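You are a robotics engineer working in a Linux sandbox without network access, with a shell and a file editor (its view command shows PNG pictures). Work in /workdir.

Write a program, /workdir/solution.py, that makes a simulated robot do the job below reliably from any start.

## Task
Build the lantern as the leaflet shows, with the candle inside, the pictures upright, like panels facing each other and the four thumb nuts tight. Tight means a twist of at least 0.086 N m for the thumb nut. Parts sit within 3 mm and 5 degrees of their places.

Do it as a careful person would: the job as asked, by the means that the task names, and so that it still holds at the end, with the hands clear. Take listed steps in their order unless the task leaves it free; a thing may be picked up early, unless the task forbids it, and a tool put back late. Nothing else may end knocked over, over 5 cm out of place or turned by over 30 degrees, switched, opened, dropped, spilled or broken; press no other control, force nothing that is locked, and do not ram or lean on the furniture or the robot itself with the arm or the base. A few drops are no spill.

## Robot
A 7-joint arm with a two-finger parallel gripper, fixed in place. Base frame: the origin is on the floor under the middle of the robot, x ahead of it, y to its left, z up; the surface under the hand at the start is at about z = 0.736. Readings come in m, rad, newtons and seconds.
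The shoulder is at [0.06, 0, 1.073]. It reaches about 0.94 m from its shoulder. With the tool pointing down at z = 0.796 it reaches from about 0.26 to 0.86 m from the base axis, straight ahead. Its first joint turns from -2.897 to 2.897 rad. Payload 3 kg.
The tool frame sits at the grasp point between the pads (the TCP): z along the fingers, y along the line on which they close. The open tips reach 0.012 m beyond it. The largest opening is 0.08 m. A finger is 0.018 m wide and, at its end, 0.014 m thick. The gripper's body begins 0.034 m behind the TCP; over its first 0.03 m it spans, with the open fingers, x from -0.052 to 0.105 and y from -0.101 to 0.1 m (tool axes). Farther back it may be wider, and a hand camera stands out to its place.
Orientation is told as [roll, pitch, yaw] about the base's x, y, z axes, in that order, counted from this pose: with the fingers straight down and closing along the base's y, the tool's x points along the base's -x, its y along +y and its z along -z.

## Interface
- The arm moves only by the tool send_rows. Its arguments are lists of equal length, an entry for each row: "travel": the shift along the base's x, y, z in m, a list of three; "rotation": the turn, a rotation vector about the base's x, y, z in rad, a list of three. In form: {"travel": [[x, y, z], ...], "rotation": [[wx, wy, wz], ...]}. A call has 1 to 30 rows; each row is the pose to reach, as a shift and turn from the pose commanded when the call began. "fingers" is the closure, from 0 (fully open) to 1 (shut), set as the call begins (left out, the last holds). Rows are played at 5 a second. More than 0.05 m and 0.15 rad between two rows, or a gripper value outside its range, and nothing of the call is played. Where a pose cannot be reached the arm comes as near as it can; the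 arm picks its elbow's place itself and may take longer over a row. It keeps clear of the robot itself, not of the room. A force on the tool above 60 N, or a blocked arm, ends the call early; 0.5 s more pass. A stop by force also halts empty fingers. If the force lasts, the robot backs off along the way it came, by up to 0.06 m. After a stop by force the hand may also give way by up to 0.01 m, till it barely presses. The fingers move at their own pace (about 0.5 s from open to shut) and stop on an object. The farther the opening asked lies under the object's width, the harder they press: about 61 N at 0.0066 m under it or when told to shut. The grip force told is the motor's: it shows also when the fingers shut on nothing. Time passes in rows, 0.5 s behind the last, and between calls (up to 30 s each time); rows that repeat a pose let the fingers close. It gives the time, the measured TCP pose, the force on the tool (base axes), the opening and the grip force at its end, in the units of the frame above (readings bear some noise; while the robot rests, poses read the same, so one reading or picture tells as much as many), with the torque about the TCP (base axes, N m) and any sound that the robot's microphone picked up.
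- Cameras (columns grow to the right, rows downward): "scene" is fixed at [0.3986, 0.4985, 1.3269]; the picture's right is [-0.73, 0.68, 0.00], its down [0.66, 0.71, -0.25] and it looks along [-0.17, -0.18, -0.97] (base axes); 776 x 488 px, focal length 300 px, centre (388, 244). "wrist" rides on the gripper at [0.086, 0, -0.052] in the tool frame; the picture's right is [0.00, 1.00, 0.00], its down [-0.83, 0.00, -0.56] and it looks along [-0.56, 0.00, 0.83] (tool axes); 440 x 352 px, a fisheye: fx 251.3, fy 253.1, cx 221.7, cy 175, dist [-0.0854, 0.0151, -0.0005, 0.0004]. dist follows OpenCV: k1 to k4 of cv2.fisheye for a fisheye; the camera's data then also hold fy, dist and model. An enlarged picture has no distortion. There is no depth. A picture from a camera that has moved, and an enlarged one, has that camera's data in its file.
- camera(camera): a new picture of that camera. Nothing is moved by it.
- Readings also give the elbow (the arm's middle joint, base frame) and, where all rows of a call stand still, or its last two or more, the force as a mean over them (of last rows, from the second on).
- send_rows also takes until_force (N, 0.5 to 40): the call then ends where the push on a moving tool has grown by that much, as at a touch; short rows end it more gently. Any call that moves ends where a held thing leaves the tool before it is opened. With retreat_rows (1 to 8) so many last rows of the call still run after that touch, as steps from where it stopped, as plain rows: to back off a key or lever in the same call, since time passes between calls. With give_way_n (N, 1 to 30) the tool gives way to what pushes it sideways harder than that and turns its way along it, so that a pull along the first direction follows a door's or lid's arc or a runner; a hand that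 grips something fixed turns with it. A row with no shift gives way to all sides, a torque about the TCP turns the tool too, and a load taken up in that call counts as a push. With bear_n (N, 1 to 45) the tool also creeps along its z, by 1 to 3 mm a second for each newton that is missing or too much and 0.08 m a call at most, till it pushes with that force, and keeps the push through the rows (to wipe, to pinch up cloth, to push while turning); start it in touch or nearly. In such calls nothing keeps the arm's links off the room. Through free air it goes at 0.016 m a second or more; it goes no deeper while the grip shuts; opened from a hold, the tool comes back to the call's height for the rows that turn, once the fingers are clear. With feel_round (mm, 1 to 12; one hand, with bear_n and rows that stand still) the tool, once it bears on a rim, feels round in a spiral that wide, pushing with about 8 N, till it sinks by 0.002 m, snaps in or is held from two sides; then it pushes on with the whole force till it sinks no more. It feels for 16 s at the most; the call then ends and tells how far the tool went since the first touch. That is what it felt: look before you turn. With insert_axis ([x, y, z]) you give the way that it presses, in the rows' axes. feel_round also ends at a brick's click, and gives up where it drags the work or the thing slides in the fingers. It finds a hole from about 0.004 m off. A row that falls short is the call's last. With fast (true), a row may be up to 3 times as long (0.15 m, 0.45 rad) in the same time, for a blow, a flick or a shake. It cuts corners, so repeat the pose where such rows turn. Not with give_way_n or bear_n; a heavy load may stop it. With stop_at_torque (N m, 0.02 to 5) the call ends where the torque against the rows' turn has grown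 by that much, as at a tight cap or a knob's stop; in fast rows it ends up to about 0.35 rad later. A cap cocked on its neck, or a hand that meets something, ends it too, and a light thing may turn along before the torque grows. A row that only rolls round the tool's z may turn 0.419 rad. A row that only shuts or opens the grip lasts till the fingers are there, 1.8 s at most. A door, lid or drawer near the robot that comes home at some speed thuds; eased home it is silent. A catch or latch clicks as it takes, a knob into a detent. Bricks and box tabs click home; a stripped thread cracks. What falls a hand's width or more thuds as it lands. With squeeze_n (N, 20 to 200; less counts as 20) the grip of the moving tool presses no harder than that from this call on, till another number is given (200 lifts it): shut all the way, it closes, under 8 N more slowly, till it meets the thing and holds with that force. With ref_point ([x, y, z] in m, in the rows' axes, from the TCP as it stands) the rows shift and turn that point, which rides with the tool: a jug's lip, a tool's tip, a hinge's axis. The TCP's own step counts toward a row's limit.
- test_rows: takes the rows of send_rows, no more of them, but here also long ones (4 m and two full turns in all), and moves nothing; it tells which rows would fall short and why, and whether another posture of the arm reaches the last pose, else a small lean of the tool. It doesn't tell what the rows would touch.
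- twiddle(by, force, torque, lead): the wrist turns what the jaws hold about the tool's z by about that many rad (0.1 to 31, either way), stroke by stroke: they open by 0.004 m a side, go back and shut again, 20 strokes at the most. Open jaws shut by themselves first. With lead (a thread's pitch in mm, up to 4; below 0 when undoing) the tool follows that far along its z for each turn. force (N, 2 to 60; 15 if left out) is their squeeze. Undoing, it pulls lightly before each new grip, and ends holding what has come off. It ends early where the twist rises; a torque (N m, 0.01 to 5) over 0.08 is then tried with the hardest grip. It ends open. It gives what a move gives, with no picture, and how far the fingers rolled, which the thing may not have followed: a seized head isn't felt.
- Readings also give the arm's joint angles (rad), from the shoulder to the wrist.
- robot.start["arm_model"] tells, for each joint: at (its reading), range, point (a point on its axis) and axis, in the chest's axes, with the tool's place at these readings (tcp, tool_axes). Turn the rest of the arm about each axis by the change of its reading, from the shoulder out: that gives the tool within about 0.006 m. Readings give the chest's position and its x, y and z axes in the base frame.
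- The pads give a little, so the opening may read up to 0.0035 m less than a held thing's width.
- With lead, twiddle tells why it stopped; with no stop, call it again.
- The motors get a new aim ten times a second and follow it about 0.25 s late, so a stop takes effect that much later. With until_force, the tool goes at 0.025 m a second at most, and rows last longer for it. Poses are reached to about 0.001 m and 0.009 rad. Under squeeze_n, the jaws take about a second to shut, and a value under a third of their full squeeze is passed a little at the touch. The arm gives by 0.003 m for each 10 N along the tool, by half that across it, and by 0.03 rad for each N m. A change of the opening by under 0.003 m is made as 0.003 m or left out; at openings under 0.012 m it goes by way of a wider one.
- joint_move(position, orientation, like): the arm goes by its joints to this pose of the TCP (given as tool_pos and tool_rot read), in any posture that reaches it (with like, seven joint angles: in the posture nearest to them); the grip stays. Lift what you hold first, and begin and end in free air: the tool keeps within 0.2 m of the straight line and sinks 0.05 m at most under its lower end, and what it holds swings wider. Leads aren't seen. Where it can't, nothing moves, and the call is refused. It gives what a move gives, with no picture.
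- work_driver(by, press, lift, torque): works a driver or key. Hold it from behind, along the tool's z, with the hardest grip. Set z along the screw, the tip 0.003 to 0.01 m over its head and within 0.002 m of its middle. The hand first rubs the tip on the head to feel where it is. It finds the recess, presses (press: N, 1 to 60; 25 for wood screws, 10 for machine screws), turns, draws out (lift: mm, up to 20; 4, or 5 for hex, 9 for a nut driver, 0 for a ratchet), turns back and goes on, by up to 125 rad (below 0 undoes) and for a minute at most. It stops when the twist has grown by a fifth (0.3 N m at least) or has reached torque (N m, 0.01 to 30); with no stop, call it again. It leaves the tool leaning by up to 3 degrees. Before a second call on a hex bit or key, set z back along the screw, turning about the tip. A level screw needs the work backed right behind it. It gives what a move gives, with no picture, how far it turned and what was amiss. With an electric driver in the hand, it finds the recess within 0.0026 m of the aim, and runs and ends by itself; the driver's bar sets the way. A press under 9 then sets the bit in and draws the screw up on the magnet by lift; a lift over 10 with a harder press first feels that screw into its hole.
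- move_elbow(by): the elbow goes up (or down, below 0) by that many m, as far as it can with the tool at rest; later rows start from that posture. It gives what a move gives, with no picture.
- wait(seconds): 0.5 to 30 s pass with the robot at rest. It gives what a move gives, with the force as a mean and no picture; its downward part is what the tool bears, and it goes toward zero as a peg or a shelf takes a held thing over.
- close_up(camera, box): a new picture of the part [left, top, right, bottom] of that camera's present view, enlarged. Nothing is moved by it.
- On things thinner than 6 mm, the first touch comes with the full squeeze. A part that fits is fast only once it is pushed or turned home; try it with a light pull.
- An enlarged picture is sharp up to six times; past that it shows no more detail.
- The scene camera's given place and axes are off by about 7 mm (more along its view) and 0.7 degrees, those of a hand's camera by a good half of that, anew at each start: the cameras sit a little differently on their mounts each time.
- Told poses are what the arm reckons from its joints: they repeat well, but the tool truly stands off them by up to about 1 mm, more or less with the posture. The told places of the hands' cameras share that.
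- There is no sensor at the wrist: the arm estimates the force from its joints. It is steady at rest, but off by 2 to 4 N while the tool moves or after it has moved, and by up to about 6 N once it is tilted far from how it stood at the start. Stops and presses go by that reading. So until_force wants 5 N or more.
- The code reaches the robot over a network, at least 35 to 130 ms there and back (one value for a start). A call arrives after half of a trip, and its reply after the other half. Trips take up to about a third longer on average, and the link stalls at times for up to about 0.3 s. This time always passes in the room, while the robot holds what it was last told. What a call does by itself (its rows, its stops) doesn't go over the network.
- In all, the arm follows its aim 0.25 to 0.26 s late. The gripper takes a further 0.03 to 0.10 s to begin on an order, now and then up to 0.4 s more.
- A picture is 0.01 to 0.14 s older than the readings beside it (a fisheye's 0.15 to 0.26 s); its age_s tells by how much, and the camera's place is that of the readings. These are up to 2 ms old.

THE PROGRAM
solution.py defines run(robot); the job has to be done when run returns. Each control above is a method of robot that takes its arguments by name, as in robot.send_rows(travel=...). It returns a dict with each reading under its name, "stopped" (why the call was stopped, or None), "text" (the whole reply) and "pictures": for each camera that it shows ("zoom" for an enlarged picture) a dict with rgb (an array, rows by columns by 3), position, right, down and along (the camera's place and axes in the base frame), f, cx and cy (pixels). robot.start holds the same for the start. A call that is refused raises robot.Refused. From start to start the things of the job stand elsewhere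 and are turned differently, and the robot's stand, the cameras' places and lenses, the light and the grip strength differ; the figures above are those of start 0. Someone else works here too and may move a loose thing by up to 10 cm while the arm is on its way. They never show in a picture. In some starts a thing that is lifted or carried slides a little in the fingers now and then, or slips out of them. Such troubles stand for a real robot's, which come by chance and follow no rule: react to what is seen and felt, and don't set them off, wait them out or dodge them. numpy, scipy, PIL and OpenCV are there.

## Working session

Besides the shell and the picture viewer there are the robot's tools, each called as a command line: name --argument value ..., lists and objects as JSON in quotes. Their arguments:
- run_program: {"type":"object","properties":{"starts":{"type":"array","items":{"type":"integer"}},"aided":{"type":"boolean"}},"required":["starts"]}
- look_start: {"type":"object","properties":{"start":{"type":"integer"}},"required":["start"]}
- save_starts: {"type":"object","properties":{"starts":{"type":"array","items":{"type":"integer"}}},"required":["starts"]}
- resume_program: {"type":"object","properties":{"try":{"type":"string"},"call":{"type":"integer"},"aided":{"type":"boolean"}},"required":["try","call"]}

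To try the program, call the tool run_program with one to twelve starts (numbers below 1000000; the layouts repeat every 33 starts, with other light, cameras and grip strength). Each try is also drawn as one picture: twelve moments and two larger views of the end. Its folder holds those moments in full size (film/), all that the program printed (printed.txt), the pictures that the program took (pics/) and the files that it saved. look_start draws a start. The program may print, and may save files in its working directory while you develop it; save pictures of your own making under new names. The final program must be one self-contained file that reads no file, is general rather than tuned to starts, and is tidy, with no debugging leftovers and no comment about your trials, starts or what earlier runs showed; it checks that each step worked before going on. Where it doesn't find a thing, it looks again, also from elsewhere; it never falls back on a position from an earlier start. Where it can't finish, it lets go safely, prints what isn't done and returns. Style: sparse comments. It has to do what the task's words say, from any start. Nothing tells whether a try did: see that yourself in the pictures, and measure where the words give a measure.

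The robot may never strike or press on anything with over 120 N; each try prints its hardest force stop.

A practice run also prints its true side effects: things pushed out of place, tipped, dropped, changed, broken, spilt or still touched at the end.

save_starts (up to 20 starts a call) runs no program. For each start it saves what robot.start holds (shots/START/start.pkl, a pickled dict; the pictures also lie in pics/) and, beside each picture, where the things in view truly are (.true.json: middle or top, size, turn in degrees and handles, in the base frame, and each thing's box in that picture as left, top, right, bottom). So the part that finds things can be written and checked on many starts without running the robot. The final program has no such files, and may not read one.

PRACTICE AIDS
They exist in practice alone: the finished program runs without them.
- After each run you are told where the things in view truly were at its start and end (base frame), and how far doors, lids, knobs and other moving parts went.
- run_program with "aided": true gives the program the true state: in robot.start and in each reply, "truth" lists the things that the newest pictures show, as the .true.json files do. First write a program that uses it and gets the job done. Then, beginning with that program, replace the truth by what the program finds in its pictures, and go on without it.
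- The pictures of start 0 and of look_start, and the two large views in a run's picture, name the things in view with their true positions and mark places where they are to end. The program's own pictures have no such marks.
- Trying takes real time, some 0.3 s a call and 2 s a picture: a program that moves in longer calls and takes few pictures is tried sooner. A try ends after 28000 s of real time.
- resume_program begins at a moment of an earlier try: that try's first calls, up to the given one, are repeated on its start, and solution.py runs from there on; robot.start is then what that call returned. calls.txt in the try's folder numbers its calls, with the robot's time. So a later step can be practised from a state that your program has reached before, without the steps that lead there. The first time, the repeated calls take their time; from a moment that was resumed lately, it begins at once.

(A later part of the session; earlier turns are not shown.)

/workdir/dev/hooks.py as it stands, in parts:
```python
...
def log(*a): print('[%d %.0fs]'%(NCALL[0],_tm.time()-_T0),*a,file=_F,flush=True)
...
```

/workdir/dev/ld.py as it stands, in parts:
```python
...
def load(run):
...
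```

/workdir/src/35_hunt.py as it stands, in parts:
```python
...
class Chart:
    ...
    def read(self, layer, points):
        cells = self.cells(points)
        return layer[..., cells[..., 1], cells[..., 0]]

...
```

run_program --starts '[1091,1094,1097,1100,1103,1106,1109,1112,1115,1118,1121]' --aided true

```text
start 1091: the program ran to its end; ended at 1865 s after 881 calls; force stops 0; side effects: none; picture: runs/048_start1091/film.png
truly, at the start (base frame, m): lantern base middle [0.52, 0.481, 0.823], turned 6.0 degrees; battery candle middle [0.431, 0.352, 0.775], turned -47.0 degrees; lantern roof middle [0.304, 0.405, 0.765], turned 11.0 degrees; grooved post middle [0.261, 0.52, 0.813], turned 3.0 degrees; red lantern panel middle [0.364, 0.524, 0.81], turned 3.0 degrees; grooved post middle [0.259, 0.565, 0.813], turned 3.0 degrees; cream lantern panel middle [0.362, 0.569, 0.81], turned 3.0 degrees; grooved post middle [0.257, 0.61, 0.813], turned 3.0 degrees; red lantern panel middle [0.36, 0.614, 0.81], turned 3.0 degrees; grooved post middle [0.255, 0.655, 0.813], turned 3.0 degrees; cream lantern panel middle [0.358, 0.658, 0.81], turned 3.0 degrees; thumb nut middle [0.524, 0.365, 0.751], turned 68.0 degrees; thumb nut middle [0.66, 0.477, 0.751], turned -52.0 degrees; thumb nut middle [0.602, 0.615, 0.751], turned -125.0 degrees; thumb nut middle [0.497, 0.645, 0.751], turned -3.0 degrees; small pitcher middle [0.181, 0.444, 0.77], turned 3.0 degrees
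truly, at the end (base frame, m): lantern base middle [0.61, 0.42, 0.823], turned 22.0 degrees; lantern roof middle [0.61, 0.419, 0.91], turned 22.0 degrees; grooved post middle [0.638, 0.488, 0.825], turned 112.0 degrees; cream lantern panel middle [0.591, 0.469, 0.826], turned -157.0 degrees; grooved post middle [0.542, 0.448, 0.825], turned 22.0 degrees; red lantern panel middle [0.562, 0.399, 0.826], turned 112.0 degrees; grooved post middle [0.581, 0.352, 0.825], turned 21.0 degrees; thumb nut middle [0.581, 0.352, 0.907], turned 148.0 degrees; thumb nut middle [0.542, 0.449, 0.907], turned 178.0 degrees; thumb nut middle [0.638, 0.488, 0.907], turned -126.0 degrees; thumb nut middle [0.677, 0.391, 0.907], turned -162.0 degrees; parts rack middle [0.326, 0.591, 0.759], turned 3.0 degrees; tea towel middle [0.855, 0.535, 0.762], its own corners [[0.849, 0.625, 0.745], [0.94, 0.592, 0.743], [0.906, 0.596, 0.777], [0.793, 0.463, 0.744]], 25% lying open
The lantern is built and its four nuts are tight.

start 1094: the program ran to its end; ended at 1658 s after 704 calls; force stops 0; side effects: none; picture: runs/048_start1094/film.png
truly, at the start (base frame, m): lantern base middle [0.649, 0.301, 0.811], turned 37.0 degrees; battery candle middle [0.457, 0.279, 0.763], turned 60.0 degrees; lantern roof middle [0.273, 0.362, 0.753], turned -43.0 degrees; grooved post middle [0.342, 0.474, 0.801], turned -39.0 degrees; red lantern panel middle [0.421, 0.408, 0.798], turned -39.0 degrees; grooved post middle [0.37, 0.509, 0.801], turned -39.0 degrees; cream lantern panel middle [0.449, 0.444, 0.798], turned -39.0 degrees; grooved post middle [0.398, 0.544, 0.801], turned -39.0 degrees; red lantern panel middle [0.477, 0.479, 0.798], turned -39.0 degrees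; grooved post middle [0.426, 0.58, 0.801], turned -39.0 degrees; cream lantern panel middle [0.505, 0.514, 0.798], turned -39.0 degrees; thumb nut middle [0.535, 0.178, 0.739], turned -65.0 degrees; thumb nut middle [0.362, 0.276, 0.739], turned -45.0 degrees; thumb nut middle [0.573, 0.408, 0.739], turned 85.0 degrees; thumb nut middle [0.474, 0.171, 0.739], turned -91.0 degrees; clay teapot middle [0.145, 0.45, 0.753], turned -38.0 degrees
truly, at the end (base frame, m): lantern base middle [0.648, 0.303, 0.811], turned 36.0 degrees; lantern roof middle [0.648, 0.303, 0.898], turned -54.0 degrees; grooved post middle [0.66, 0.376, 0.813], turned 36.0 degrees; cream lantern panel middle [0.617, 0.345, 0.814], turned -144.0 degrees; grooved post middle [0.576, 0.314, 0.813], turned 127.0 degrees; thumb nut middle [0.575, 0.314, 0.895], turned 146.0 degrees; thumb nut middle [0.66, 0.375, 0.895], turned 162.0 degrees; thumb nut middle [0.636, 0.23, 0.895], turned -168.0 degrees; thumb nut middle [0.721, 0.291, 0.895], turned 103.0 degrees; leaflet middle [0.692, 0.559, 0.863], turned -39.0 degrees; parts rack middle [0.436, 0.483, 0.747], turned -39.0 degrees; tea towel middle [0.789, 0.119, 0.75], its own corners [[0.844, 0.191, 0.733], [0.89, 0.106, 0.731], [0.868, 0.131, 0.765], [0.695, 0.106, 0.732]], 25% lying open
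The lantern is built and its four nuts are tight.

start 1097: the program ran to its end; ended at 1812 s after 815 calls; force stops 0; side effects: none; picture: runs/048_start1097/film.png
truly, at the start (base frame, m): lantern base middle [0.568, 0.453, 0.812], turned 141.0 degrees; battery candle middle [0.627, 0.305, 0.764], turned -117.0 degrees; lantern roof middle [0.31, 0.414, 0.754], turned 153.0 degrees; grooved post middle [0.323, 0.581, 0.802], turned -32.0 degrees; red lantern panel middle [0.409, 0.524, 0.799], turned -32.0 degrees; grooved post middle [0.347, 0.619, 0.802], turned -32.0 degrees; cream lantern panel middle [0.433, 0.562, 0.799], turned -32.0 degrees; grooved post middle [0.371, 0.657, 0.802], turned -32.0 degrees; red lantern panel middle [0.457, 0.601, 0.799], turned -32.0 degrees; grooved post middle [0.395, 0.695, 0.802], turned -32.0 degrees; cream lantern panel middle [0.481, 0.639, 0.799], turned -32.0 degrees; thumb nut middle [0.676, 0.541, 0.74], turned -94.0 degrees; thumb nut middle [0.458, 0.331, 0.74], turned 74.0 degrees; thumb nut middle [0.542, 0.249, 0.74], turned 48.0 degrees; thumb nut middle [0.485, 0.27, 0.74], turned -145.0 degrees; parts rack middle [0.416, 0.602, 0.748], turned -32.0 degrees
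truly, at the end (base frame, m): lantern base middle [0.51, 0.373, 0.812], turned 115.0 degrees; lantern roof middle [0.51, 0.372, 0.899], turned 115.0 degrees; grooved post middle [0.579, 0.348, 0.814], turned 28.0 degrees; red lantern panel middle [0.463, 0.35, 0.815], turned -64.0 degrees; grooved post middle [0.485, 0.304, 0.814], turned 25.0 degrees; grooved post middle [0.441, 0.398, 0.814], turned 115.0 degrees; cream lantern panel middle [0.533, 0.327, 0.815], turned -155.0 degrees; thumb nut middle [0.485, 0.304, 0.896], turned 112.0 degrees; thumb nut middle [0.535, 0.442, 0.896], turned 155.0 degrees; thumb nut middle [0.441, 0.398, 0.896], turned 167.0 degrees; thumb nut middle [0.579, 0.348, 0.896], turned -159.0 degrees; parts rack middle [0.416, 0.601, 0.748], turned -32.0 degrees
The lantern is built and its four nuts are tight.

start 1100: the program ran to its end; ended at 1804 s after 886 calls; force stops 0; side effects: none; picture: runs/048_start1100/film.png
truly, at the start (base frame, m): lantern base middle [0.631, 0.538, 0.815], turned 25.0 degrees; battery candle middle [0.608, 0.373, 0.767], turned -126.0 degrees; lantern roof middle [0.412, 0.405, 0.756], turned -5.0 degrees; grooved post middle [0.345, 0.55, 0.804], turned -12.0 degrees; red lantern panel middle [0.445, 0.527, 0.802], turned -12.0 degrees; grooved post middle [0.355, 0.594, 0.804], turned -12.0 degrees; cream lantern panel middle [0.455, 0.571, 0.802], turned -12.0 degrees; grooved post middle [0.364, 0.638, 0.804], turned -12.0 degrees; red lantern panel middle [0.464, 0.615, 0.802], turned -12.0 degrees; grooved post middle [0.374, 0.682, 0.804], turned -12.0 degrees; cream lantern panel middle [0.474, 0.659, 0.802], turned -12.0 degrees; thumb nut middle [0.535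, 0.388, 0.743], turned 177.0 degrees; thumb nut middle [0.712, 0.359, 0.743], turned -153.0 degrees; thumb nut middle [0.517, 0.325, 0.743], turned 44.0 degrees; thumb nut middle [0.716, 0.283, 0.743], turned -38.0 degrees
truly, at the end (base frame, m): lantern base middle [0.622, 0.415, 0.815], turned 34.0 degrees; lantern roof middle [0.623, 0.415, 0.901], turned 34.0 degrees; grooved post middle [0.636, 0.487, 0.816], turned 34.0 degrees; red lantern panel middle [0.579, 0.386, 0.818], turned 124.0 degrees; cream lantern panel middle [0.594, 0.459, 0.818], turned -146.0 degrees; grooved post middle [0.551, 0.429, 0.816], turned 34.0 degrees; grooved post middle [0.609, 0.343, 0.816], turned 34.0 degrees; thumb nut middle [0.636, 0.487, 0.899], turned -177.0 degrees; thumb nut middle [0.608, 0.343, 0.899], turned -110.0 degrees; thumb nut middle [0.55, 0.429, 0.899], turned -179.0 degrees; thumb nut middle [0.694, 0.401, 0.899], turned -153.0 degrees; parts rack middle [0.426, 0.601, 0.75], turned -12.0 degrees; small pitcher middle [0.264, 0.484, 0.761], turned -9.0 degrees; tea strainer middle [0.279, 0.567, 0.748], turned -9.0 degrees
The lantern is built and its four nuts are tight.

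start 1103: the program ran to its end; ended at 1911 s after 914 calls; force stops 0; side effects: none; picture: runs/048_start1103/film.png
truly, at the start (base frame, m): lantern base middle [0.573, 0.616, 0.82], turned 2.0 degrees; battery candle middle [0.491, 0.475, 0.772], turned 97.0 degrees; lantern roof middle [0.372, 0.389, 0.762], turned -2.0 degrees; grooved post middle [0.31, 0.543, 0.81], turned 3.0 degrees; red lantern panel middle [0.413, 0.548, 0.807], turned 3.0 degrees; grooved post middle [0.307, 0.588, 0.81], turned 3.0 degrees; cream lantern panel middle [0.41, 0.592, 0.807], turned 3.0 degrees; grooved post middle [0.304, 0.633, 0.81], turned 3.0 degrees; red lantern panel middle [0.407, 0.637, 0.807], turned 3.0 degrees; grooved post middle [0.302, 0.678, 0.81], turned 3.0 degrees; cream lantern panel middle [0.405, 0.682, 0.807], turned 3.0 degrees; thumb nut middle [0.561, 0.439, 0.748], turned -36.0 degrees; thumb nut middle [0.556, 0.384, 0.748], turned 1.0 degrees; thumb nut middle [0.577, 0.329, 0.748], turned -107.0 degrees; thumb nut middle [0.71, 0.509, 0.748], turned -84.0 degrees; clay teapot middle [0.166, 0.375, 0.762], turned -1.0 degrees
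truly, at the end (base frame, m): lantern base middle [0.602, 0.426, 0.82], turned -26.0 degrees; lantern roof middle [0.602, 0.426, 0.907], turned -115.0 degrees; red lantern panel middle [0.556, 0.449, 0.823], turned 64.0 degrees; grooved post middle [0.579, 0.495, 0.822], turned -25.0 degrees; grooved post middle [0.627, 0.357, 0.822], turned -25.0 degrees; grooved post middle [0.533, 0.402, 0.822], turned -25.0 degrees; cream lantern panel middle [0.581, 0.378, 0.823], turned -26.0 degrees; thumb nut middle [0.672, 0.45, 0.904], turned 160.0 degrees; thumb nut middle [0.578, 0.496, 0.904], turned -134.0 degrees; thumb nut middle [0.626, 0.357, 0.904], turned -155.0 degrees; thumb nut middle [0.533, 0.402, 0.904], turned -176.0 degrees; parts rack middle [0.373, 0.615, 0.756], turned 3.0 degrees
The lantern is built and its four nuts are tight.

start 1106: the program ran to its end; ended at 1879 s after 961 calls; force stops 0; side effects: none; picture: runs/048_start1106/film.png
truly, at the start (base frame, m): lantern base middle [0.674, 0.397, 0.812], turned 154.0 degrees; battery candle middle [0.61, 0.557, 0.764], turned -135.0 degrees; lantern roof middle [0.431, 0.331, 0.754], turned -6.0 degrees; grooved post middle [0.373, 0.467, 0.802], turned -11.0 degrees; red lantern panel middle [0.474, 0.445, 0.799], turned -11.0 degrees; grooved post middle [0.382, 0.511, 0.802], turned -11.0 degrees; cream lantern panel middle [0.483, 0.489, 0.799], turned -11.0 degrees; grooved post middle [0.391, 0.555, 0.802], turned -11.0 degrees; red lantern panel middle [0.491, 0.534, 0.799], turned -11.0 degrees; grooved post middle [0.399, 0.599, 0.802], turned -11.0 degrees; cream lantern panel middle [0.5, 0.578, 0.799], turned -11.0 degrees; thumb nut middle [0.635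, 0.266, 0.74], turned -144.0 degrees; thumb nut middle [0.666, 0.562, 0.74], turned 102.0 degrees; thumb nut middle [0.729, 0.264, 0.74], turned -93.0 degrees; thumb nut middle [0.568, 0.44, 0.74], turned 74.0 degrees; small pitcher middle [0.284, 0.431, 0.759], turned -13.0 degrees
truly, at the end (base frame, m): lantern base middle [0.659, 0.346, 0.812], turned 116.0 degrees; lantern roof middle [0.659, 0.345, 0.899], turned -64.0 degrees; grooved post middle [0.729, 0.322, 0.814], turned 28.0 degrees; grooved post middle [0.59, 0.369, 0.814], turned 26.0 degrees; red lantern panel middle [0.613, 0.322, 0.815], turned 116.0 degrees; grooved post middle [0.636, 0.276, 0.814], turned 27.0 degrees; cream lantern panel middle [0.681, 0.299, 0.815], turned 26.0 degrees; thumb nut middle [0.682, 0.415, 0.896], turned -99.0 degrees; thumb nut middle [0.729, 0.322, 0.896], turned 170.0 degrees; thumb nut middle [0.635, 0.276, 0.896], turned 103.0 degrees; thumb nut middle [0.589, 0.369, 0.896], turned -143.0 degrees; parts rack middle [0.453, 0.519, 0.748], turned -11.0 degrees
The lantern is built and its four nuts are tight.

start 1109: the program ran to its end; ended at 1979 s after 909 calls; force stops 0; side effects: none; picture: runs/048_start1109/film.png
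truly, at the start (base frame, m): lantern base middle [0.433, -0.723, 0.825], turned -98.0 degrees; battery candle middle [0.263, -0.73, 0.777], turned 10.0 degrees; lantern roof middle [0.28, -0.497, 0.766], turned -91.0 degrees; grooved post middle [0.406, -0.415, 0.814], turned -80.0 degrees; red lantern panel middle [0.423, -0.516, 0.812], turned -80.0 degrees; grooved post middle [0.45, -0.407, 0.814], turned -80.0 degrees; cream lantern panel middle [0.467, -0.508, 0.812], turned -80.0 degrees; grooved post middle [0.495, -0.399, 0.814], turned -80.0 degrees; red lantern panel middle [0.511, -0.5, 0.812], turned -80.0 degrees; grooved post middle [0.539, -0.391, 0.814], turned -80.0 degrees; cream lantern panel middle [0.556, -0.493, 0.812], turned -80.0 degrees; thumb nut middle [0.191, -0.74, 0.753], turned -35.0 degrees; thumb nut middle [0.328, -0.648, 0.753], turned 55.0 degrees; thumb nut middle [0.319, -0.754, 0.753], turned 129.0 degrees; thumb nut middle [0.283, -0.62, 0.753], turned 157.0 degrees; tea set case middle [0.431, -0.055, 0.757], turned -95.0 degrees
truly, at the end (base frame, m): lantern base middle [0.262, -0.673, 0.825], turned -87.0 degrees; lantern roof middle [0.262, -0.673, 0.911], turned -87.0 degrees; grooved post middle [0.316, -0.722, 0.826], turned -178.0 degrees; red lantern panel middle [0.259, -0.621, 0.828], turned 3.0 degrees; grooved post middle [0.311, -0.618, 0.826], turned -177.0 degrees; grooved post middle [0.207, -0.623, 0.826], turned 93.0 degrees; thumb nut middle [0.316, -0.722, 0.909], turned -71.0 degrees; thumb nut middle [0.212, -0.727, 0.909], turned -102.0 degrees; thumb nut middle [0.311, -0.618, 0.909], turned -89.0 degrees; thumb nut middle [0.208, -0.623, 0.909], turned 44.0 degrees; parts rack middle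 [0.483, -0.47, 0.76], turned -80.0 degrees
The lantern is built and its four nuts are tight.

start 1112: the program ran to its end; ended at 1746 s after 778 calls; force stops 0; side effects: none; picture: runs/048_start1112/film.png
truly, at the start (base frame, m): lantern base middle [0.586, 0.225, 0.815], turned -57.0 degrees; battery candle middle [0.773, 0.242, 0.767], turned -124.0 degrees; lantern roof middle [0.366, 0.29, 0.756], turned 32.0 degrees; grooved post middle [0.433, 0.438, 0.804], turned -52.0 degrees; red lantern panel middle [0.495, 0.356, 0.802], turned -52.0 degrees; grooved post middle [0.468, 0.465, 0.804], turned -52.0 degrees; cream lantern panel middle [0.531, 0.384, 0.802], turned -52.0 degrees; grooved post middle [0.503, 0.493, 0.804], turned -52.0 degrees; red lantern panel middle [0.566, 0.412, 0.802], turned -52.0 degrees; grooved post middle [0.539, 0.521, 0.804], turned -52.0 degrees; cream lantern panel middle [0.601, 0.439, 0.802], turned -52.0 degrees; thumb nut middle [0.551, 0.054, 0.743], turned -174.0 degrees; thumb nut middle [0.664, 0.329, 0.743], turned 125.0 degrees; thumb nut middle [0.484, 0.068, 0.743], turned -105.0 degrees; thumb nut middle [0.38, 0.162, 0.743], turned 33.0 degrees; small pitcher middle [0.332, 0.454, 0.761], turned -50.0 degrees
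truly, at the end (base frame, m): lantern base middle [0.586, 0.226, 0.815], turned -55.0 degrees; lantern roof middle [0.586, 0.226, 0.901], turned 35.0 degrees; red lantern panel middle [0.542, 0.196, 0.818], turned -55.0 degrees; grooved post middle [0.599, 0.298, 0.816], turned 34.0 degrees; cream lantern panel middle [0.555, 0.268, 0.818], turned 35.0 degrees; grooved post middle [0.572, 0.154, 0.816], turned 35.0 degrees; grooved post middle [0.513, 0.239, 0.816], turned 124.0 degrees; thumb nut middle [0.572, 0.154, 0.899], turned 138.0 degrees; thumb nut middle [0.658, 0.213, 0.899], turned 115.0 degrees; thumb nut middle [0.599, 0.298, 0.899], turned 158.0 degrees; thumb nut middle [0.513, 0.239, 0.899], turned -39.0 degrees; parts rack middle [0.528, 0.426, 0.75], turned -52.0 degrees; small pitcher middle [0.332, 0.454, 0.761], turned -50.0 degrees; tea strainer middle [0.399, 0.507, 0.748], turned -50.0 degrees; leaflet middle [0.845, 0.422, 0.866], turned -57.0 degrees; clay teapot middle [0.247, 0.423, 0.757], turned -50.0 degrees
The lantern is built and its four nuts are tight.

start 1115: the program ran to its end; ended at 1774 s after 839 calls; force stops 0; side effects: none; picture: runs/048_start1115/film.png
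truly, at the start (base frame, m): lantern base middle [0.599, 0.592, 0.811], turned -146.0 degrees; battery candle middle [0.44, 0.694, 0.763], turned 68.0 degrees; lantern roof middle [0.307, 0.46, 0.753], turned 105.0 degrees; grooved post middle [0.22, 0.576, 0.801], turned 12.0 degrees; red lantern panel middle [0.321, 0.595, 0.798], turned 12.0 degrees; grooved post middle [0.211, 0.62, 0.801], turned 12.0 degrees; cream lantern panel middle [0.312, 0.639, 0.798], turned 12.0 degrees; grooved post middle [0.202, 0.664, 0.801], turned 12.0 degrees; red lantern panel middle [0.303, 0.683, 0.798], turned 12.0 degrees; grooved post middle [0.193, 0.708, 0.801], turned 12.0 degrees; cream lantern panel middle [0.294, 0.727, 0.798], turned 12.0 degrees; thumb nut middle [0.463, 0.624, 0.739], turned 7.0 degrees; thumb nut middle [0.474, 0.38, 0.739], turned 111.0 degrees; thumb nut middle [0.428, 0.413, 0.739], turned 15.0 degrees; thumb nut middle [0.47, 0.518, 0.739], turned -57.0 degrees
truly, at the end (base frame, m): lantern base middle [0.536, 0.513, 0.811], turned -175.0 degrees; lantern roof middle [0.535, 0.513, 0.898], turned 95.0 degrees; grooved post middle [0.592, 0.467, 0.813], turned 5.0 degrees; grooved post middle [0.479, 0.56, 0.813], turned 5.0 degrees; red lantern panel middle [0.483, 0.508, 0.814], turned 95.0 degrees; grooved post middle [0.488, 0.457, 0.813], turned 5.0 degrees; cream lantern panel middle [0.54, 0.462, 0.814], turned 5.0 degrees; thumb nut middle [0.592, 0.466, 0.895], turned -103.0 degrees; thumb nut middle [0.479, 0.56, 0.895], turned 31.0 degrees; thumb nut middle [0.583, 0.57, 0.895], turned 28.0 degrees; thumb nut middle [0.489, 0.457, 0.895], turned -5.0 degrees; parts rack middle [0.272, 0.656, 0.747], turned 11.0 degrees
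The lantern is built and its four nuts are tight.

start 1118: the program ran to its end; ended at 1748 s after 842 calls; force stops 0; side effects: none; picture: runs/048_start1118/film.png
truly, at the start (base frame, m): lantern base middle [0.623, 0.511, 0.825], turned -2.0 degrees; battery candle middle [0.751, 0.444, 0.777], turned 12.0 degrees; lantern roof middle [0.41, 0.413, 0.767], turned -16.0 degrees; grooved post middle [0.372, 0.554, 0.815], turned -5.0 degrees; red lantern panel middle [0.475, 0.543, 0.812], turned -5.0 degrees; grooved post middle [0.376, 0.599, 0.815], turned -5.0 degrees; cream lantern panel middle [0.479, 0.588, 0.812], turned -5.0 degrees; grooved post middle [0.38, 0.644, 0.815], turned -5.0 degrees; red lantern panel middle [0.483, 0.633, 0.812], turned -5.0 degrees; grooved post middle [0.384, 0.688, 0.815], turned -5.0 degrees; cream lantern panel middle [0.487, 0.677, 0.812], turned -5.0 degrees; thumb nut middle [0.522, 0.304, 0.753], turned -60.0 degrees; thumb nut middle [0.643, 0.37, 0.753], turned 39.0 degrees; thumb nut middle [0.561, 0.347, 0.753], turned 2.0 degrees; thumb nut middle [0.564, 0.41, 0.753], turned 64.0 degrees; clay teapot middle [0.247, 0.392, 0.767], turned -3.0 degrees
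truly, at the end (base frame, m): lantern base middle [0.603, 0.404, 0.825], turned -37.0 degrees; lantern roof middle [0.604, 0.404, 0.912], turned -37.0 degrees; grooved post middle [0.593, 0.476, 0.827], turned 54.0 degrees; cream lantern panel middle [0.562, 0.435, 0.828], turned 53.0 degrees; grooved post middle [0.613, 0.331, 0.827], turned 55.0 degrees; red lantern panel middle [0.571, 0.362, 0.828], turned -37.0 degrees; grooved post middle [0.53, 0.393, 0.827], turned 52.0 degrees; thumb nut middle [0.53, 0.394, 0.909], turned 178.0 degrees; thumb nut middle [0.613, 0.331, 0.909], turned 140.0 degrees; thumb nut middle [0.593, 0.477, 0.909], turned 167.0 degrees; thumb nut middle [0.676, 0.414, 0.909], turned 143.0 degrees; parts rack middle [0.446, 0.615, 0.761], turned -6.0 degrees; small pitcher middle [0.283, 0.475, 0.772], turned -3.0 degrees; clay teapot middle [0.247, 0.392, 0.767], turned -3.0 degrees; tea strainer middle [0.291, 0.559, 0.758], turned -3.0 degrees
The lantern is built and its four nuts are tight.

start 1121: the program ran to its end; ended at 2015 s after 972 calls; force stops 0; side effects: none; picture: runs/048_start1121/film.png
truly, at the start (base frame, m): lantern base middle [0.76, 0.298, 0.822], turned -120.0 degrees; battery candle middle [0.722, 0.471, 0.774], turned 72.0 degrees; lantern roof middle [0.405, 0.37, 0.763], turned -45.0 degrees; grooved post middle [0.443, 0.504, 0.811], turned -35.0 degrees; red lantern panel middle [0.526, 0.443, 0.809], turned -35.0 degrees; grooved post middle [0.469, 0.541, 0.811], turned -35.0 degrees; cream lantern panel middle [0.552, 0.48, 0.809], turned -35.0 degrees; grooved post middle [0.495, 0.578, 0.811], turned -35.0 degrees; red lantern panel middle [0.578, 0.516,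 0.809], turned -35.0 degrees; grooved post middle [0.521, 0.614, 0.811], turned -35.0 degrees; cream lantern panel middle [0.604, 0.553, 0.809], turned -35.0 degrees; thumb nut middle [0.484, 0.217, 0.75], turned 20.0 degrees; thumb nut middle [0.656, 0.38, 0.75], turned 87.0 degrees; thumb nut middle [0.519, 0.285, 0.75], turned -121.0 degrees; thumb nut middle [0.385, 0.247, 0.75], turned -51.0 degrees; small pitcher middle [0.327, 0.493, 0.768], turned -40.0 degrees
truly, at the end (base frame, m): lantern base middle [0.646, 0.22, 0.822], turned -159.0 degrees; lantern roof middle [0.647, 0.219, 0.908], turned -69.0 degrees; red lantern panel middle [0.597, 0.201, 0.825], turned -69.0 degrees; grooved post middle [0.676, 0.287, 0.823], turned 22.0 degrees; grooved post middle [0.615, 0.153, 0.823], turned 19.0 degrees; grooved post middle [0.579, 0.25, 0.823], turned 108.0 degrees; cream lantern panel middle [0.629, 0.269, 0.825], turned 21.0 degrees; thumb nut middle [0.676, 0.287, 0.906], turned 150.0 degrees; thumb nut middle [0.713, 0.189, 0.906], turned 115.0 degrees; thumb nut middle [0.579, 0.25, 0.906], turned -116.0 degrees; thumb nut middle [0.616, 0.153, 0.906], turned 127.0 degrees; tea towel middle [0.881, 0.097, 0.76], its own corners [[0.938, 0.167, 0.744], [0.981, 0.08, 0.742], [0.96, 0.107, 0.775], [0.786, 0.087, 0.742]], 25% lying open
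The lantern is built and its four nuts are tight.
```

```bash
cd /workdir; grep -E "TROUBLE|BUG|left the tool|leant|heard" runs/048_*/log.txt | cut -c1-220; for d in runs/048_*; do echo $d $(grep WRENCH $d/log.txt | sed 's/.*nut\/roof//; s/q7.*//' | tr '\n' ' '); done
```

```text
runs/048_start1091/log.txt:[54 251s]     KEY the forearm leant on something, up to 12 N 
runs/048_start1091/log.txt:[56 252s]     KEY the forearm leant on something, up to 14 N 
runs/048_start1091/log.txt:[57 253s] TROUBLE take the hand met something at the nut
runs/048_start1091/log.txt:[59 254s]     KEY the forearm leant on something, up to 9 N 
runs/048_start1091/log.txt:[91 290s]     KEY the forearm leant on something, up to 17 N 
runs/048_start1091/log.txt:[93 291s]     KEY the forearm leant on something, up to 29 N 
runs/048_start1091/log.txt:[94 292s] TROUBLE take the hand met something at the nut
runs/048_start1091/log.txt:[96 293s]     KEY the forearm leant on something, up to 21 N 
runs/048_start1100/log.txt:[74 256s]     send_rows {} stop: stopped in row 14: the held thing left the tool; the commanded pose is now the measured one F [-0.7, 1.6, -0.3] T [-0.27, -0.07, 0.07] w 0.0 
runs/048_start1100/log.txt:[74 256s] TROUBLE set_down the arm was stopped on its way
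runs/048_start1103/log.txt:[190 366s]     send_rows {} stop: stopped in row 4: the held thing left the tool; the commanded pose is now the measured one F [1.4, -1.3, 0.6] T [0.05, 0.14, -0.13] w 0.0 
runs/048_start1103/log.txt:[190 366s] TROUBLE install the arm was stopped on its way
runs/048_start1103/log.txt:[231 405s]     send_rows {} stop: stopped in row 5: the held thing left the tool; the commanded pose is now the measured one F [-1.7, -0.8, -1.0] T [-0.14, -0.04, -0.24] w 0.0 
runs/048_start1103/log.txt:[231 405s] TROUBLE install the arm was stopped on its way
runs/048_start1106/log.txt:[184 333s]     send_rows {} stop: stopped in row 4: the held thing left the tool; the commanded pose is now the measured one F [-0.4, -0.3, 0.9] T [0.15, -0.02, 0.04] w 0.0 
runs/048_start1106/log.txt:[184 333s] TROUBLE install the arm was stopped on its way
runs/048_start1106/log.txt:[730 1445s] TROUBLE take the nut is not where it was
runs/048_start1106/log.txt:[770 1477s]     send_rows {} stop: stopped in row 4: the held thing left the tool; the commanded pose is now the measured one F [-0.8, 0.3, 0.5] T [0.07, -0.15, 0.05] w 0.0 
runs/048_start1106/log.txt:[770 1477s] TROUBLE set_down the arm was stopped on its way
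runs/048_start1109/log.txt:[51 250s] TROUBLE take the candle is not where it was
runs/048_start1112/log.txt:[597 1451s] TROUBLE take the nut is not where it was
runs/048_start1115/log.txt:[47 213s] TROUBLE take the nut is not where it was
runs/048_start1121/log.txt:[115 313s] TROUBLE bring_base the base is not where it was
runs/048_start1121/log.txt:[741 1602s]     send_rows {} stop: stopped in row 14: the held thing left the tool; the commanded pose is now the measured one F [-0.5, 1.3, 0.6] T [-0.2, -0.07, 0.02] w 0.0 
runs/048_start1121/log.txt:[741 1602s]     KEY heard thud
runs/048_start1121/log.txt:[741 1602s] TROUBLE set_down the arm was stopped on its way
runs/048_start1091 [20. -3.] [17. 0.] [17. 0.] [19. -5.]
runs/048_start1094 [19. 0.] [15. 0.] [15. -1.] [15. 0.]
runs/048_start1097 [ 14. -10.] [17. -8.] [10. -7.] [12. -2.]
runs/048_start1100 [13. 0.] [3. 0.] [5. 0.] [5. 0.]
runs/048_start1103 [10. 0.] [8. 0.] [4. 0.] [6. 0.]
runs/048_start1106 [7. 0.] [12. 0.] [12. 0.] [ 3. -1.]
runs/048_start1109 [8. 0.] [12. 0.] [10. 0.] [7. 0.]
runs/048_start1112 [16. -1.] [5. 0.] [15. 0.] [5. 0.]
runs/048_start1115 [ 8. -2.] [17. -4.] [19. -4.] [17. -7.]
runs/048_start1118 [8. 0.] [3. 0.] [12. 0.] [10. 0.]
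runs/048_start1121 [16. -8.] [ 7. -17.] [ 8. -15.] [7. 0.]
```

View /workdir/runs/048_start1109/film.png

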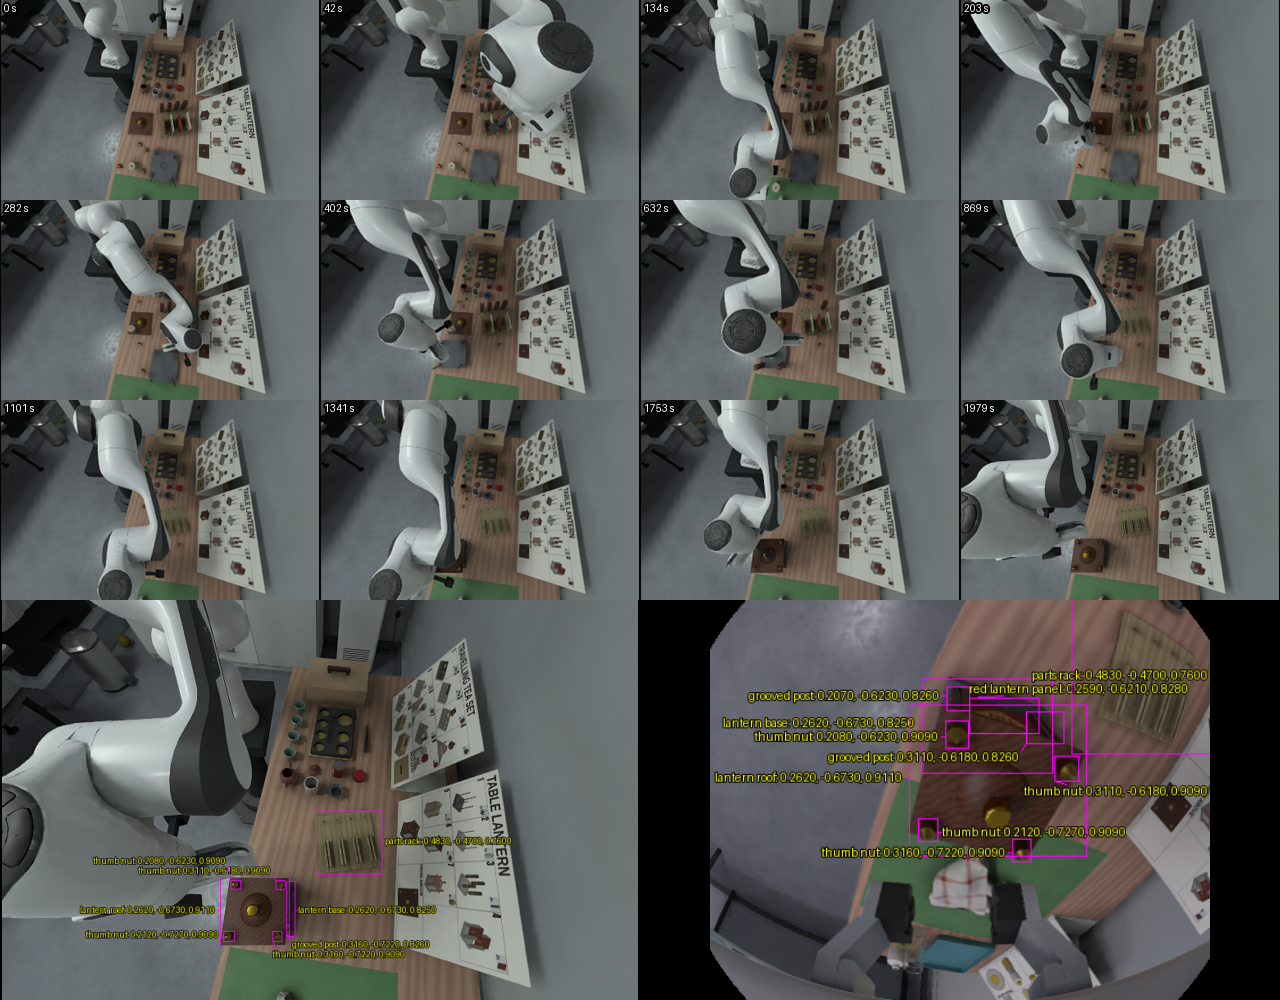

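```bash
cd /workdir; cat dev/lg.sh; dev/lg.sh 048_start1091 30 135 | cut -c1-200; python3 - <<'E'
import pickle,re
L=pickle.load(open('runs/048_start1091/log.pkl','rb'))
for n,t in L['texts']:
    if n in(52,54,56,89,91,93): print(n,t[:900].replace('\n',' | '))
E
```

```text
#!/bin/sh
# lg.sh RUN from to : compact log between calls
grep "^\[" /workdir/runs/$1/log.txt | awk -v a=${2:-0} -v b=${3:-99999} '{c=substr($1,2)+0; if(c>=a&&c<=b)print}' | grep -v -E " q \[|match [a-z]+ 0.[6-9]|move_one|\] survey|squeeze_n|KEY (fingers|stops so|out of reach)" | sed -E 's/ [0-9]+s\] +/] /; s/, / /g; s/-0.0 /0 /g; s/0\.0([] ])/0\1/g' | sed -E "s/ T \[[^]]*\]//; s/the twist at the wrist//; s/.insert_axis.: \[0 0 -1\]//" | awk '/sense_grip/{n++; if(n%3==2)next}1' | cut -c1-${W:-150}
[41] fit#0 sight_pads None 0.81 [-0.9 0 2.4] [0 0 0]
[41] rackshare 0.64
[41] rackshare 0.47
[41] rackshare 0.20
[41] rackshare 0.64
[41] rackshare 0.47
[41] rackshare 0.50
[41] match panel 0.59 [0.4 0.3 0]
[41] find
[41] sight base tilt 0 dz 0.000 [0.79 0.35 0.36 0.35 0.38 0.2]
[41] find
[41] sight roof tilt 0 dz 0.000 [0.71 0.29 0.23 0.26 0.28]
[41] find
[41] sight candle tilt 0 dz 0.000 [0.6 0.26 0.09 0.11 0.3 0.32]
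[41] find
[41] sight nut tilt 1.6 dz 0.000 [0.64 0.63 0.6 0.52]
[41] sight nut tilt 0 dz 0.000 [0.37 0.42 0.39 0.34]
[41] sight nut tilt 2.3 dz 0.000 [0.39 0.39 0.4 0.35]
[41] sight nut tilt 1.6 dz 0.008 [0.35]
[41] sight nut tilt 0 dz 0.008 []
[41] sight nut tilt 2.3 dz 0.008 []
[41] sight nut tilt 1.6 dz 0.024 []
[41] sight nut tilt 0 dz 0.024 [0.35]
[41] sight nut tilt 2.3 dz 0.024 []
[41] sight nut tilt 1.6 dz 0.033 []
[41] sight nut tilt 0 dz 0.033 []
[41] sight nut tilt 2.3 dz 0.033 []
[48] fit#1 match NUT 0.73 [0.2 -0.1 0.3] [0 0 2.6]
[48] fit#2 match NUT 0.32 [-3.3 3.3 -0.8] [0 0 -157.4]
[48] fit#3 match NUT 0.33 [-0.4 2.1 -0.2] [0 0 190.4]
[48] fit#4 match NUT 0.31 [1.7 1.2 -2.0] [0 0 116.2]
[48] fit#5 match NUT 0.33 [1.6 -3.2 -0.5] [0 0 19.6]
[48] fit#6 match NUT 0.48 [-0.8 1.2 0.3] [0 0 6.0]
[48] fit#7 match NUT 0.28 [1.9 -0.6 -4.4] [0 0 26.0]
[48] fit#8 match NUT 0.31 [1.7 0 -4.0] [0 0 -124.2]
[48] fit#9 match NUT 0.32 [-2.0 0.4 -2.7] [0 0 -213.0]
[48] fit#10 match NUT 0.27 [1.4 3.0 -0.8] [0 0 -169.5]
[48] inspect nut [660.1 476.1 751.7] 0.73 err 1.4
[48] scene z 0.7429 nuts 4 cal [1.6 -3.0 3.1] [-5.3 -5.1 4.3]
[48] errors [0 0.7 1.0 0.8 1.0 1.2 1.4 1.6 0.7 1.0 0.6 1.1 0.9 1.5 0.9 1.4]
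[48] build
[48] bring_base
[48] make_room
[48] plan nut None
[48] plan nut None
[48] plan nut tilt 0.19/0.19 clear 0.002/0.022
[48] take nut
[51] fit#11 take NUT 0.70 [0.1 1.4 0] [0 0 5.0]
[54] KEY the forearm leant on something up to 12 N 
[56] KEY the forearm leant on something up to 14 N 
[57] LOWER short 2.4 at 0.7 [1.1 -1.4 2.3]
[57] TROUBLE take the hand met something at the nut
[57] recover
[59] KEY the forearm leant on something up to 9 N 
[59] look_again
[85] match panel 0.58 [-0.4 0.2 -0]
[85] match nut 0.55 [-0.2 0 0]
[85] bring_base
[85] make_room
[85] plan nut None
[85] plan nut None
[85] plan nut tilt 0.19/0.19 clear 0.002/0.022
[85] take nut
[88] fit#12 take NUT 0.74 [0.2 1.2 0] [0 0 -13.1]
[91] KEY the forearm leant on something up to 17 N 
[93] KEY the forearm leant on something up to 29 N 
[94] LOWER short 5.9 at 5.5 [2.7 -1.6 1.5]
[94] TROUBLE take the hand met something at the nut
[94] recover
[96] KEY the forearm leant on something up to 21 N 
[96] look_again
[111] move_elbow {'by': 0.2} stop:  F [0.3 -0.3 0.7] w 0.0381 
[123] match nut 0.56 [0 0 0]
[123] bring_base
[123] make_room
[123] plan nut None
[123] plan nut None
[123] plan nut None
[123] plan nut tilt 0.00/0.00 clear 0.004/0.008
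[123] take nut
[127] fit#13 take NUT 0.84 [0.7 0.7 0] [0 0 3.7]
[131] LOWER short -0.3 at -0.8 [1.2 -1.2 0.9]
[135] fit#14 sense_grip NUT 0.76 [0.6 0.6 -0.6] [0 0 0]
[135] fit#16 sense_grip NUT 0.79 [0 0 -0] [0 0 0]
[135] GRIP nut mid [0.1 -0.2 3.9] true-est [-1.4 0.1 1.3]
[135] set_down
52 time: 135.0 | tool_pos: [0.6018, 0.6156, 0.7902] | tool_rot: [0.0, -0.192, 0.436] | contact_force: [1.4, -1.7, -0.1] | mean force: [1.46, -1.67, -0.21] | ft_torque: [0.29, 0.13, 0.23] | grip_width: 0.0421 | finger_force: 0.0 | joint angles: [0.785, 1.227, 0.148, 0.881, -0.278, 0.874, 0.548] | elbow: [0.281, 0.2379, 1.103] | joints allow a turn about the tool's z of: [1.745, -4.363] | chest position: [-0.0001, 0.0001, 1.073] | chest axes: [[1.0, 0.0, 0.0], [0.0, 1.0, 0.0], [0.0, 0.0, 1.0]]
54 time: 137.6 | tool_pos: [0.602, 0.6158, 0.7607] | tool_rot: [0.002, -0.195, 0.436] | contact_force: [1.1, -1.7, 2.4] | mean force: [1.1, -1.66, 2.37] | ft_torque: [0.08, 0.13, 0.25] | grip_width: 0.0421 | finger_force: 0.1 | joint angles: [0.792, 1.304, 0.141, 0.819, -0.276, 0.857, 0.546] | elbow: [0.2809, 0.2408, 1.0781] | joints allow a turn about the tool's z of: [1.571, -4.363] | the forearm leant on something, up to 12 N | chest position: [-0.0001, 0.0001, 1.073] | chest axes: [[1.0, 0.0, 0.0], [0.0, 1.0, 0.0], [0.0, 0.0, 1.0]]
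56 time: 138.8 | tool_pos: [0.6012, 0.6147, 0.759] | tool_rot: [0.0, -0.188, 0.445] | contact_force: [1.1, -1.4, 2.3] | mean force: [1.07, -1.38, 2.16] | ft_torque: [0.07, 0.16, 0.27] | grip_width: 0.0421 | finger_force: 0.1 | joint angles: [0.791, 1.307, 0.145, 0.813, -0.276, 0.864, 0.532] | elbow: [0.2809, 0.2399, 1.0762] | joints allow a turn about the tool's z of: [1.571, -4.363] | the forearm leant on something, up to 14 N | chest position: [-0.0002, 0.0001, 1.073] | chest axes: [[1.0, 0.0, 0.0001], [0.0, 1.0, 0.0], [-0.0001, 0.0, 1.0]]
89 time: 195.6 | tool_pos: [0.6016, 0.6147, 0.7906] | tool_rot: [0.002, -0.187, 0.698] | contact_force: [2.5, -1.4, 1.1] | mean force: [2.62, -1.27, 0.86] | ft_torque: [0.0, 0.28, 0.14] | grip_width: 0.0381 | finger_force: 0.1 | joint angles: [0.644, 1.25, 0.401, 0.899, -0.508, 0.885, 0.342] | elbow: [0.2988, 0.22, 1.1009] | joints allow a turn about the tool's z of: [1.92, -4.014] | chest position: [-0.0001, 0.0001, 1.073] | chest axes: [[1.0, 0.0, 0.0], [0.0, 1.0, 0.0], [0.0, 0.0, 1.0]]
91 time: 198.1 | tool_pos: [0.6026, 0.6166, 0.7643] | tool_rot: [0.004, -0.194, 0.697] | contact_force: [2.2, -1.9, 1.4] | mean force: [2.23, -1.89, 1.34] | ft_torque: [0.19, 0.25, 0.18] | grip_width: 0.0381 | finger_force: 0.1 | joint angles: [0.665, 1.326, 0.387, 0.824, -0.503, 0.869, 0.332] | elbow: [0.296, 0.2251, 1.076] | joints allow a turn about the tool's z of: [1.92, -4.014] | the forearm leant on something, up to 17 N | chest position: [-0.0004, -0.0002, 1.073] | chest axes: [[1.0, 0.0, 0.0003], [0.0, 1.0, 0.0004], [-0.0003, -0.0004, 1.0]]
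93 time: 199.4 | tool_pos: [0.6011, 0.6151, 0.7638] | tool_rot: [-0.002, -0.192, 0.688] | contact_force: [2.7, -1.6, 1.5] | mean force: [2.73, -1.62, 1.51] | ft_torque: [0.15, 0.37, 0.18] | grip_width: 0.0381 | finger_force: 0.1 | joint angles: [0.665, 1.311, 0.38, 0.85, -0.508, 0.862, 0.353] | elbow: [0.2971, 0.225, 1.08] | joints allow a turn about the tool's z of: [1.92, -4.014] | the forearm leant on something, up to 29 N | chest position: [-0.0004, -0.0001, 1.073] | chest axes: [[1.0, 0.0, 0.0003], [0.0, 1.0, 0.0002], [-0.0003, -0.0002, 1.0]]
```

```bash
cd /workdir; python3 - <<'E'
import pickle,re,glob
for d in sorted(glob.glob('runs/048_*')):
    L=pickle.load(open(d+'/log.pkl','rb'))
    w=[(int(m.group(1)),m.group(2)) for m in re.finditer(r'\[(\d+) \d+s\]\s+WRENCH nut/roof (\[.*\])',open(d+'/log.txt').read())]
    T=dict(L['texts'])
    f=[re.search(r'finger_force: ([\d.]+)',T[n-2]).group(1)+' '+re.search(r'ft_torque: \[.*, (.*)\]',T[n-2]).group(1) for n,_ in w]
    print(d[-4:],f,[x for _,x in w])
E
```

```text
1091 ['40.2 0.39', '39.9 0.45', '40.3 0.37', '40.8 0.57'] ['[20. -3.]', '[17.  0.]', '[17.  0.]', '[19. -5.]']
1094 ['62.0 0.9', '61.9 0.48', '61.6 0.69', '62.2 0.9'] ['[19.  0.]', '[15.  0.]', '[15. -1.]', '[15.  0.]']
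1097 ['59.0 0.31', '58.7 0.36', '59.2 0.21', '59.2 0.13'] ['[ 14. -10.]', '[17. -8.]', '[10. -7.]', '[12. -2.]']
1100 ['30.2 0.17', '29.5 0.27', '29.5 0.22', '30.2 0.24'] ['[13.  0.]', '[3. 0.]', '[5. 0.]', '[5. 0.]']
1103 ['24.2 0.12', '24.2 0.39', '24.5 0.27', '23.8 0.13'] ['[10.  0.]', '[8. 0.]', '[4. 0.]', '[6. 0.]']
1106 ['34.9 0.23', '35.3 0.27', '34.8 0.12', '34.4 0.03'] ['[7. 0.]', '[12.  0.]', '[12.  0.]', '[ 3. -1.]']
1109 ['43.5 0.11', '43.1 0.32', '43.2 0.31', '42.8 0.29'] ['[8. 0.]', '[12.  0.]', '[10.  0.]', '[7. 0.]']
1112 ['53.2 0.12', '53.0 0.07', '52.8 0.13', '52.8 0.04'] ['[16. -1.]', '[5. 0.]', '[15.  0.]', '[5. 0.]']
1115 ['63.0 0.22', '63.1 0.34', '63.1 0.09', '63.0 0.33'] ['[ 8. -2.]', '[17. -4.]', '[19. -4.]', '[17. -7.]']
1118 ['28.9 0.23', '28.9 0.06', '28.8 0.13', '28.9 0.15'] ['[8. 0.]', '[3. 0.]', '[12.  0.]', '[10.  0.]']
1121 ['50.7 0.45', '51.1 0.39', '51.3 0.46', '50.9 -0.11'] ['[16. -8.]', '[  7. -17.]', '[  8. -15.]', '[7. 0.]']
```

```bash
cd /workdir; grep -n "def circle" -A4 src/*.py; grep -n "^CELL\|def disc" -A3 src/*.py; grep -n "class Chart" -A32 src/35_hunt.py; grep -n "^BASE" -B3 -A6 src/27_parts.py; grep -l leant runs/*/log.txt
```

```text
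src/25_fit.py:7:def circle(radius, z, count=24):
src/25_fit.py-8-    return np.array([radius * heading(a) + z * UP for a in np.arange(count) * 2 * np.pi / count])
src/25_fit.py-9-
src/25_fit.py-10-
src/25_fit.py-11-class Shape:
src/35_hunt.py:3:CELL, DIRECTIONS = 0.002, 12
src/35_hunt.py-4-
src/35_hunt.py-5-
src/35_hunt.py:6:def disc(radius):
src/35_hunt.py-7-    size = 2 * round(radius / CELL) + 1
src/35_hunt.py-8-    return cv2.getStructuringElement(cv2.MORPH_ELLIPSE, (size, size))
src/35_hunt.py-9-
11:class Chart:
12-    """A square grid over a part of the table."""
13-
14-    def __init__(self, middle, half):
15-        self.corner, self.size = middle[:2] - half, round(2 * half / CELL)
16-
17-    def cells(self, points):
18-        return np.clip(np.rint((points[..., :2] - self.corner) / CELL), 0, self.size - 1).astype(np.int32)
19-
20-    def read(self, layer, points):
21-        cells = self.cells(points)
22-        return layer[..., cells[..., 1], cells[..., 0]]
23-
24-    def points(self, z):
25-        steps = np.arange(self.size) * CELL
26-        return grid(self.corner[1] + steps, self.corner[0] + steps, [z])[:, [1, 0, 2]]
27-
28-    def layer(self, values):
29-        return np.reshape(values, (self.size, self.size) + np.shape(values)[1:])
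30-
31-    def blank(self):
32-        return np.zeros((self.size, self.size), np.float32)
33-
34-    def patch(self, corners):
35-        return cv2.fillConvexPoly(self.blank(), cv2.convexHull(self.cells(corners)), 1)
36-
37-    def edge_evidence(self, views, z):
38-        """For each direction and cell, the share of the views that show a level edge at that height."""
39-        total, cover = np.zeros((DIRECTIONS, self.size, self.size), np.float32), self.blank()
40-        for view in views:
41-            pixels, angle = view.edges
42-            points = view.on_level(pixels, z)
43-            along = bearing((view.on_level(pixels + np.c_[-np.sin(angle), np.cos(angle)], z) - points).T)
108-    return shape
109-
110-
111:BASE, POST, ROOF, CANDLE, NUT = base_shape(), post_shape(), roof_shape(0, RODS), candle_shape(), nut_shape()
112-STUD, PANEL, LANTERN = stud_shape(), panel_shape(), lantern_shape()
113-RACK, FULL_RACK = rack_shape(False), rack_shape(True)
114-
115-
runs/029_start12/log.txt
runs/029_start14/log.txt
runs/029_start2/log.txt
runs/029_start21/log.txt
runs/042_start1077/log.txt
runs/042_start1083/log.txt
runs/048_start1091/log.txt
```

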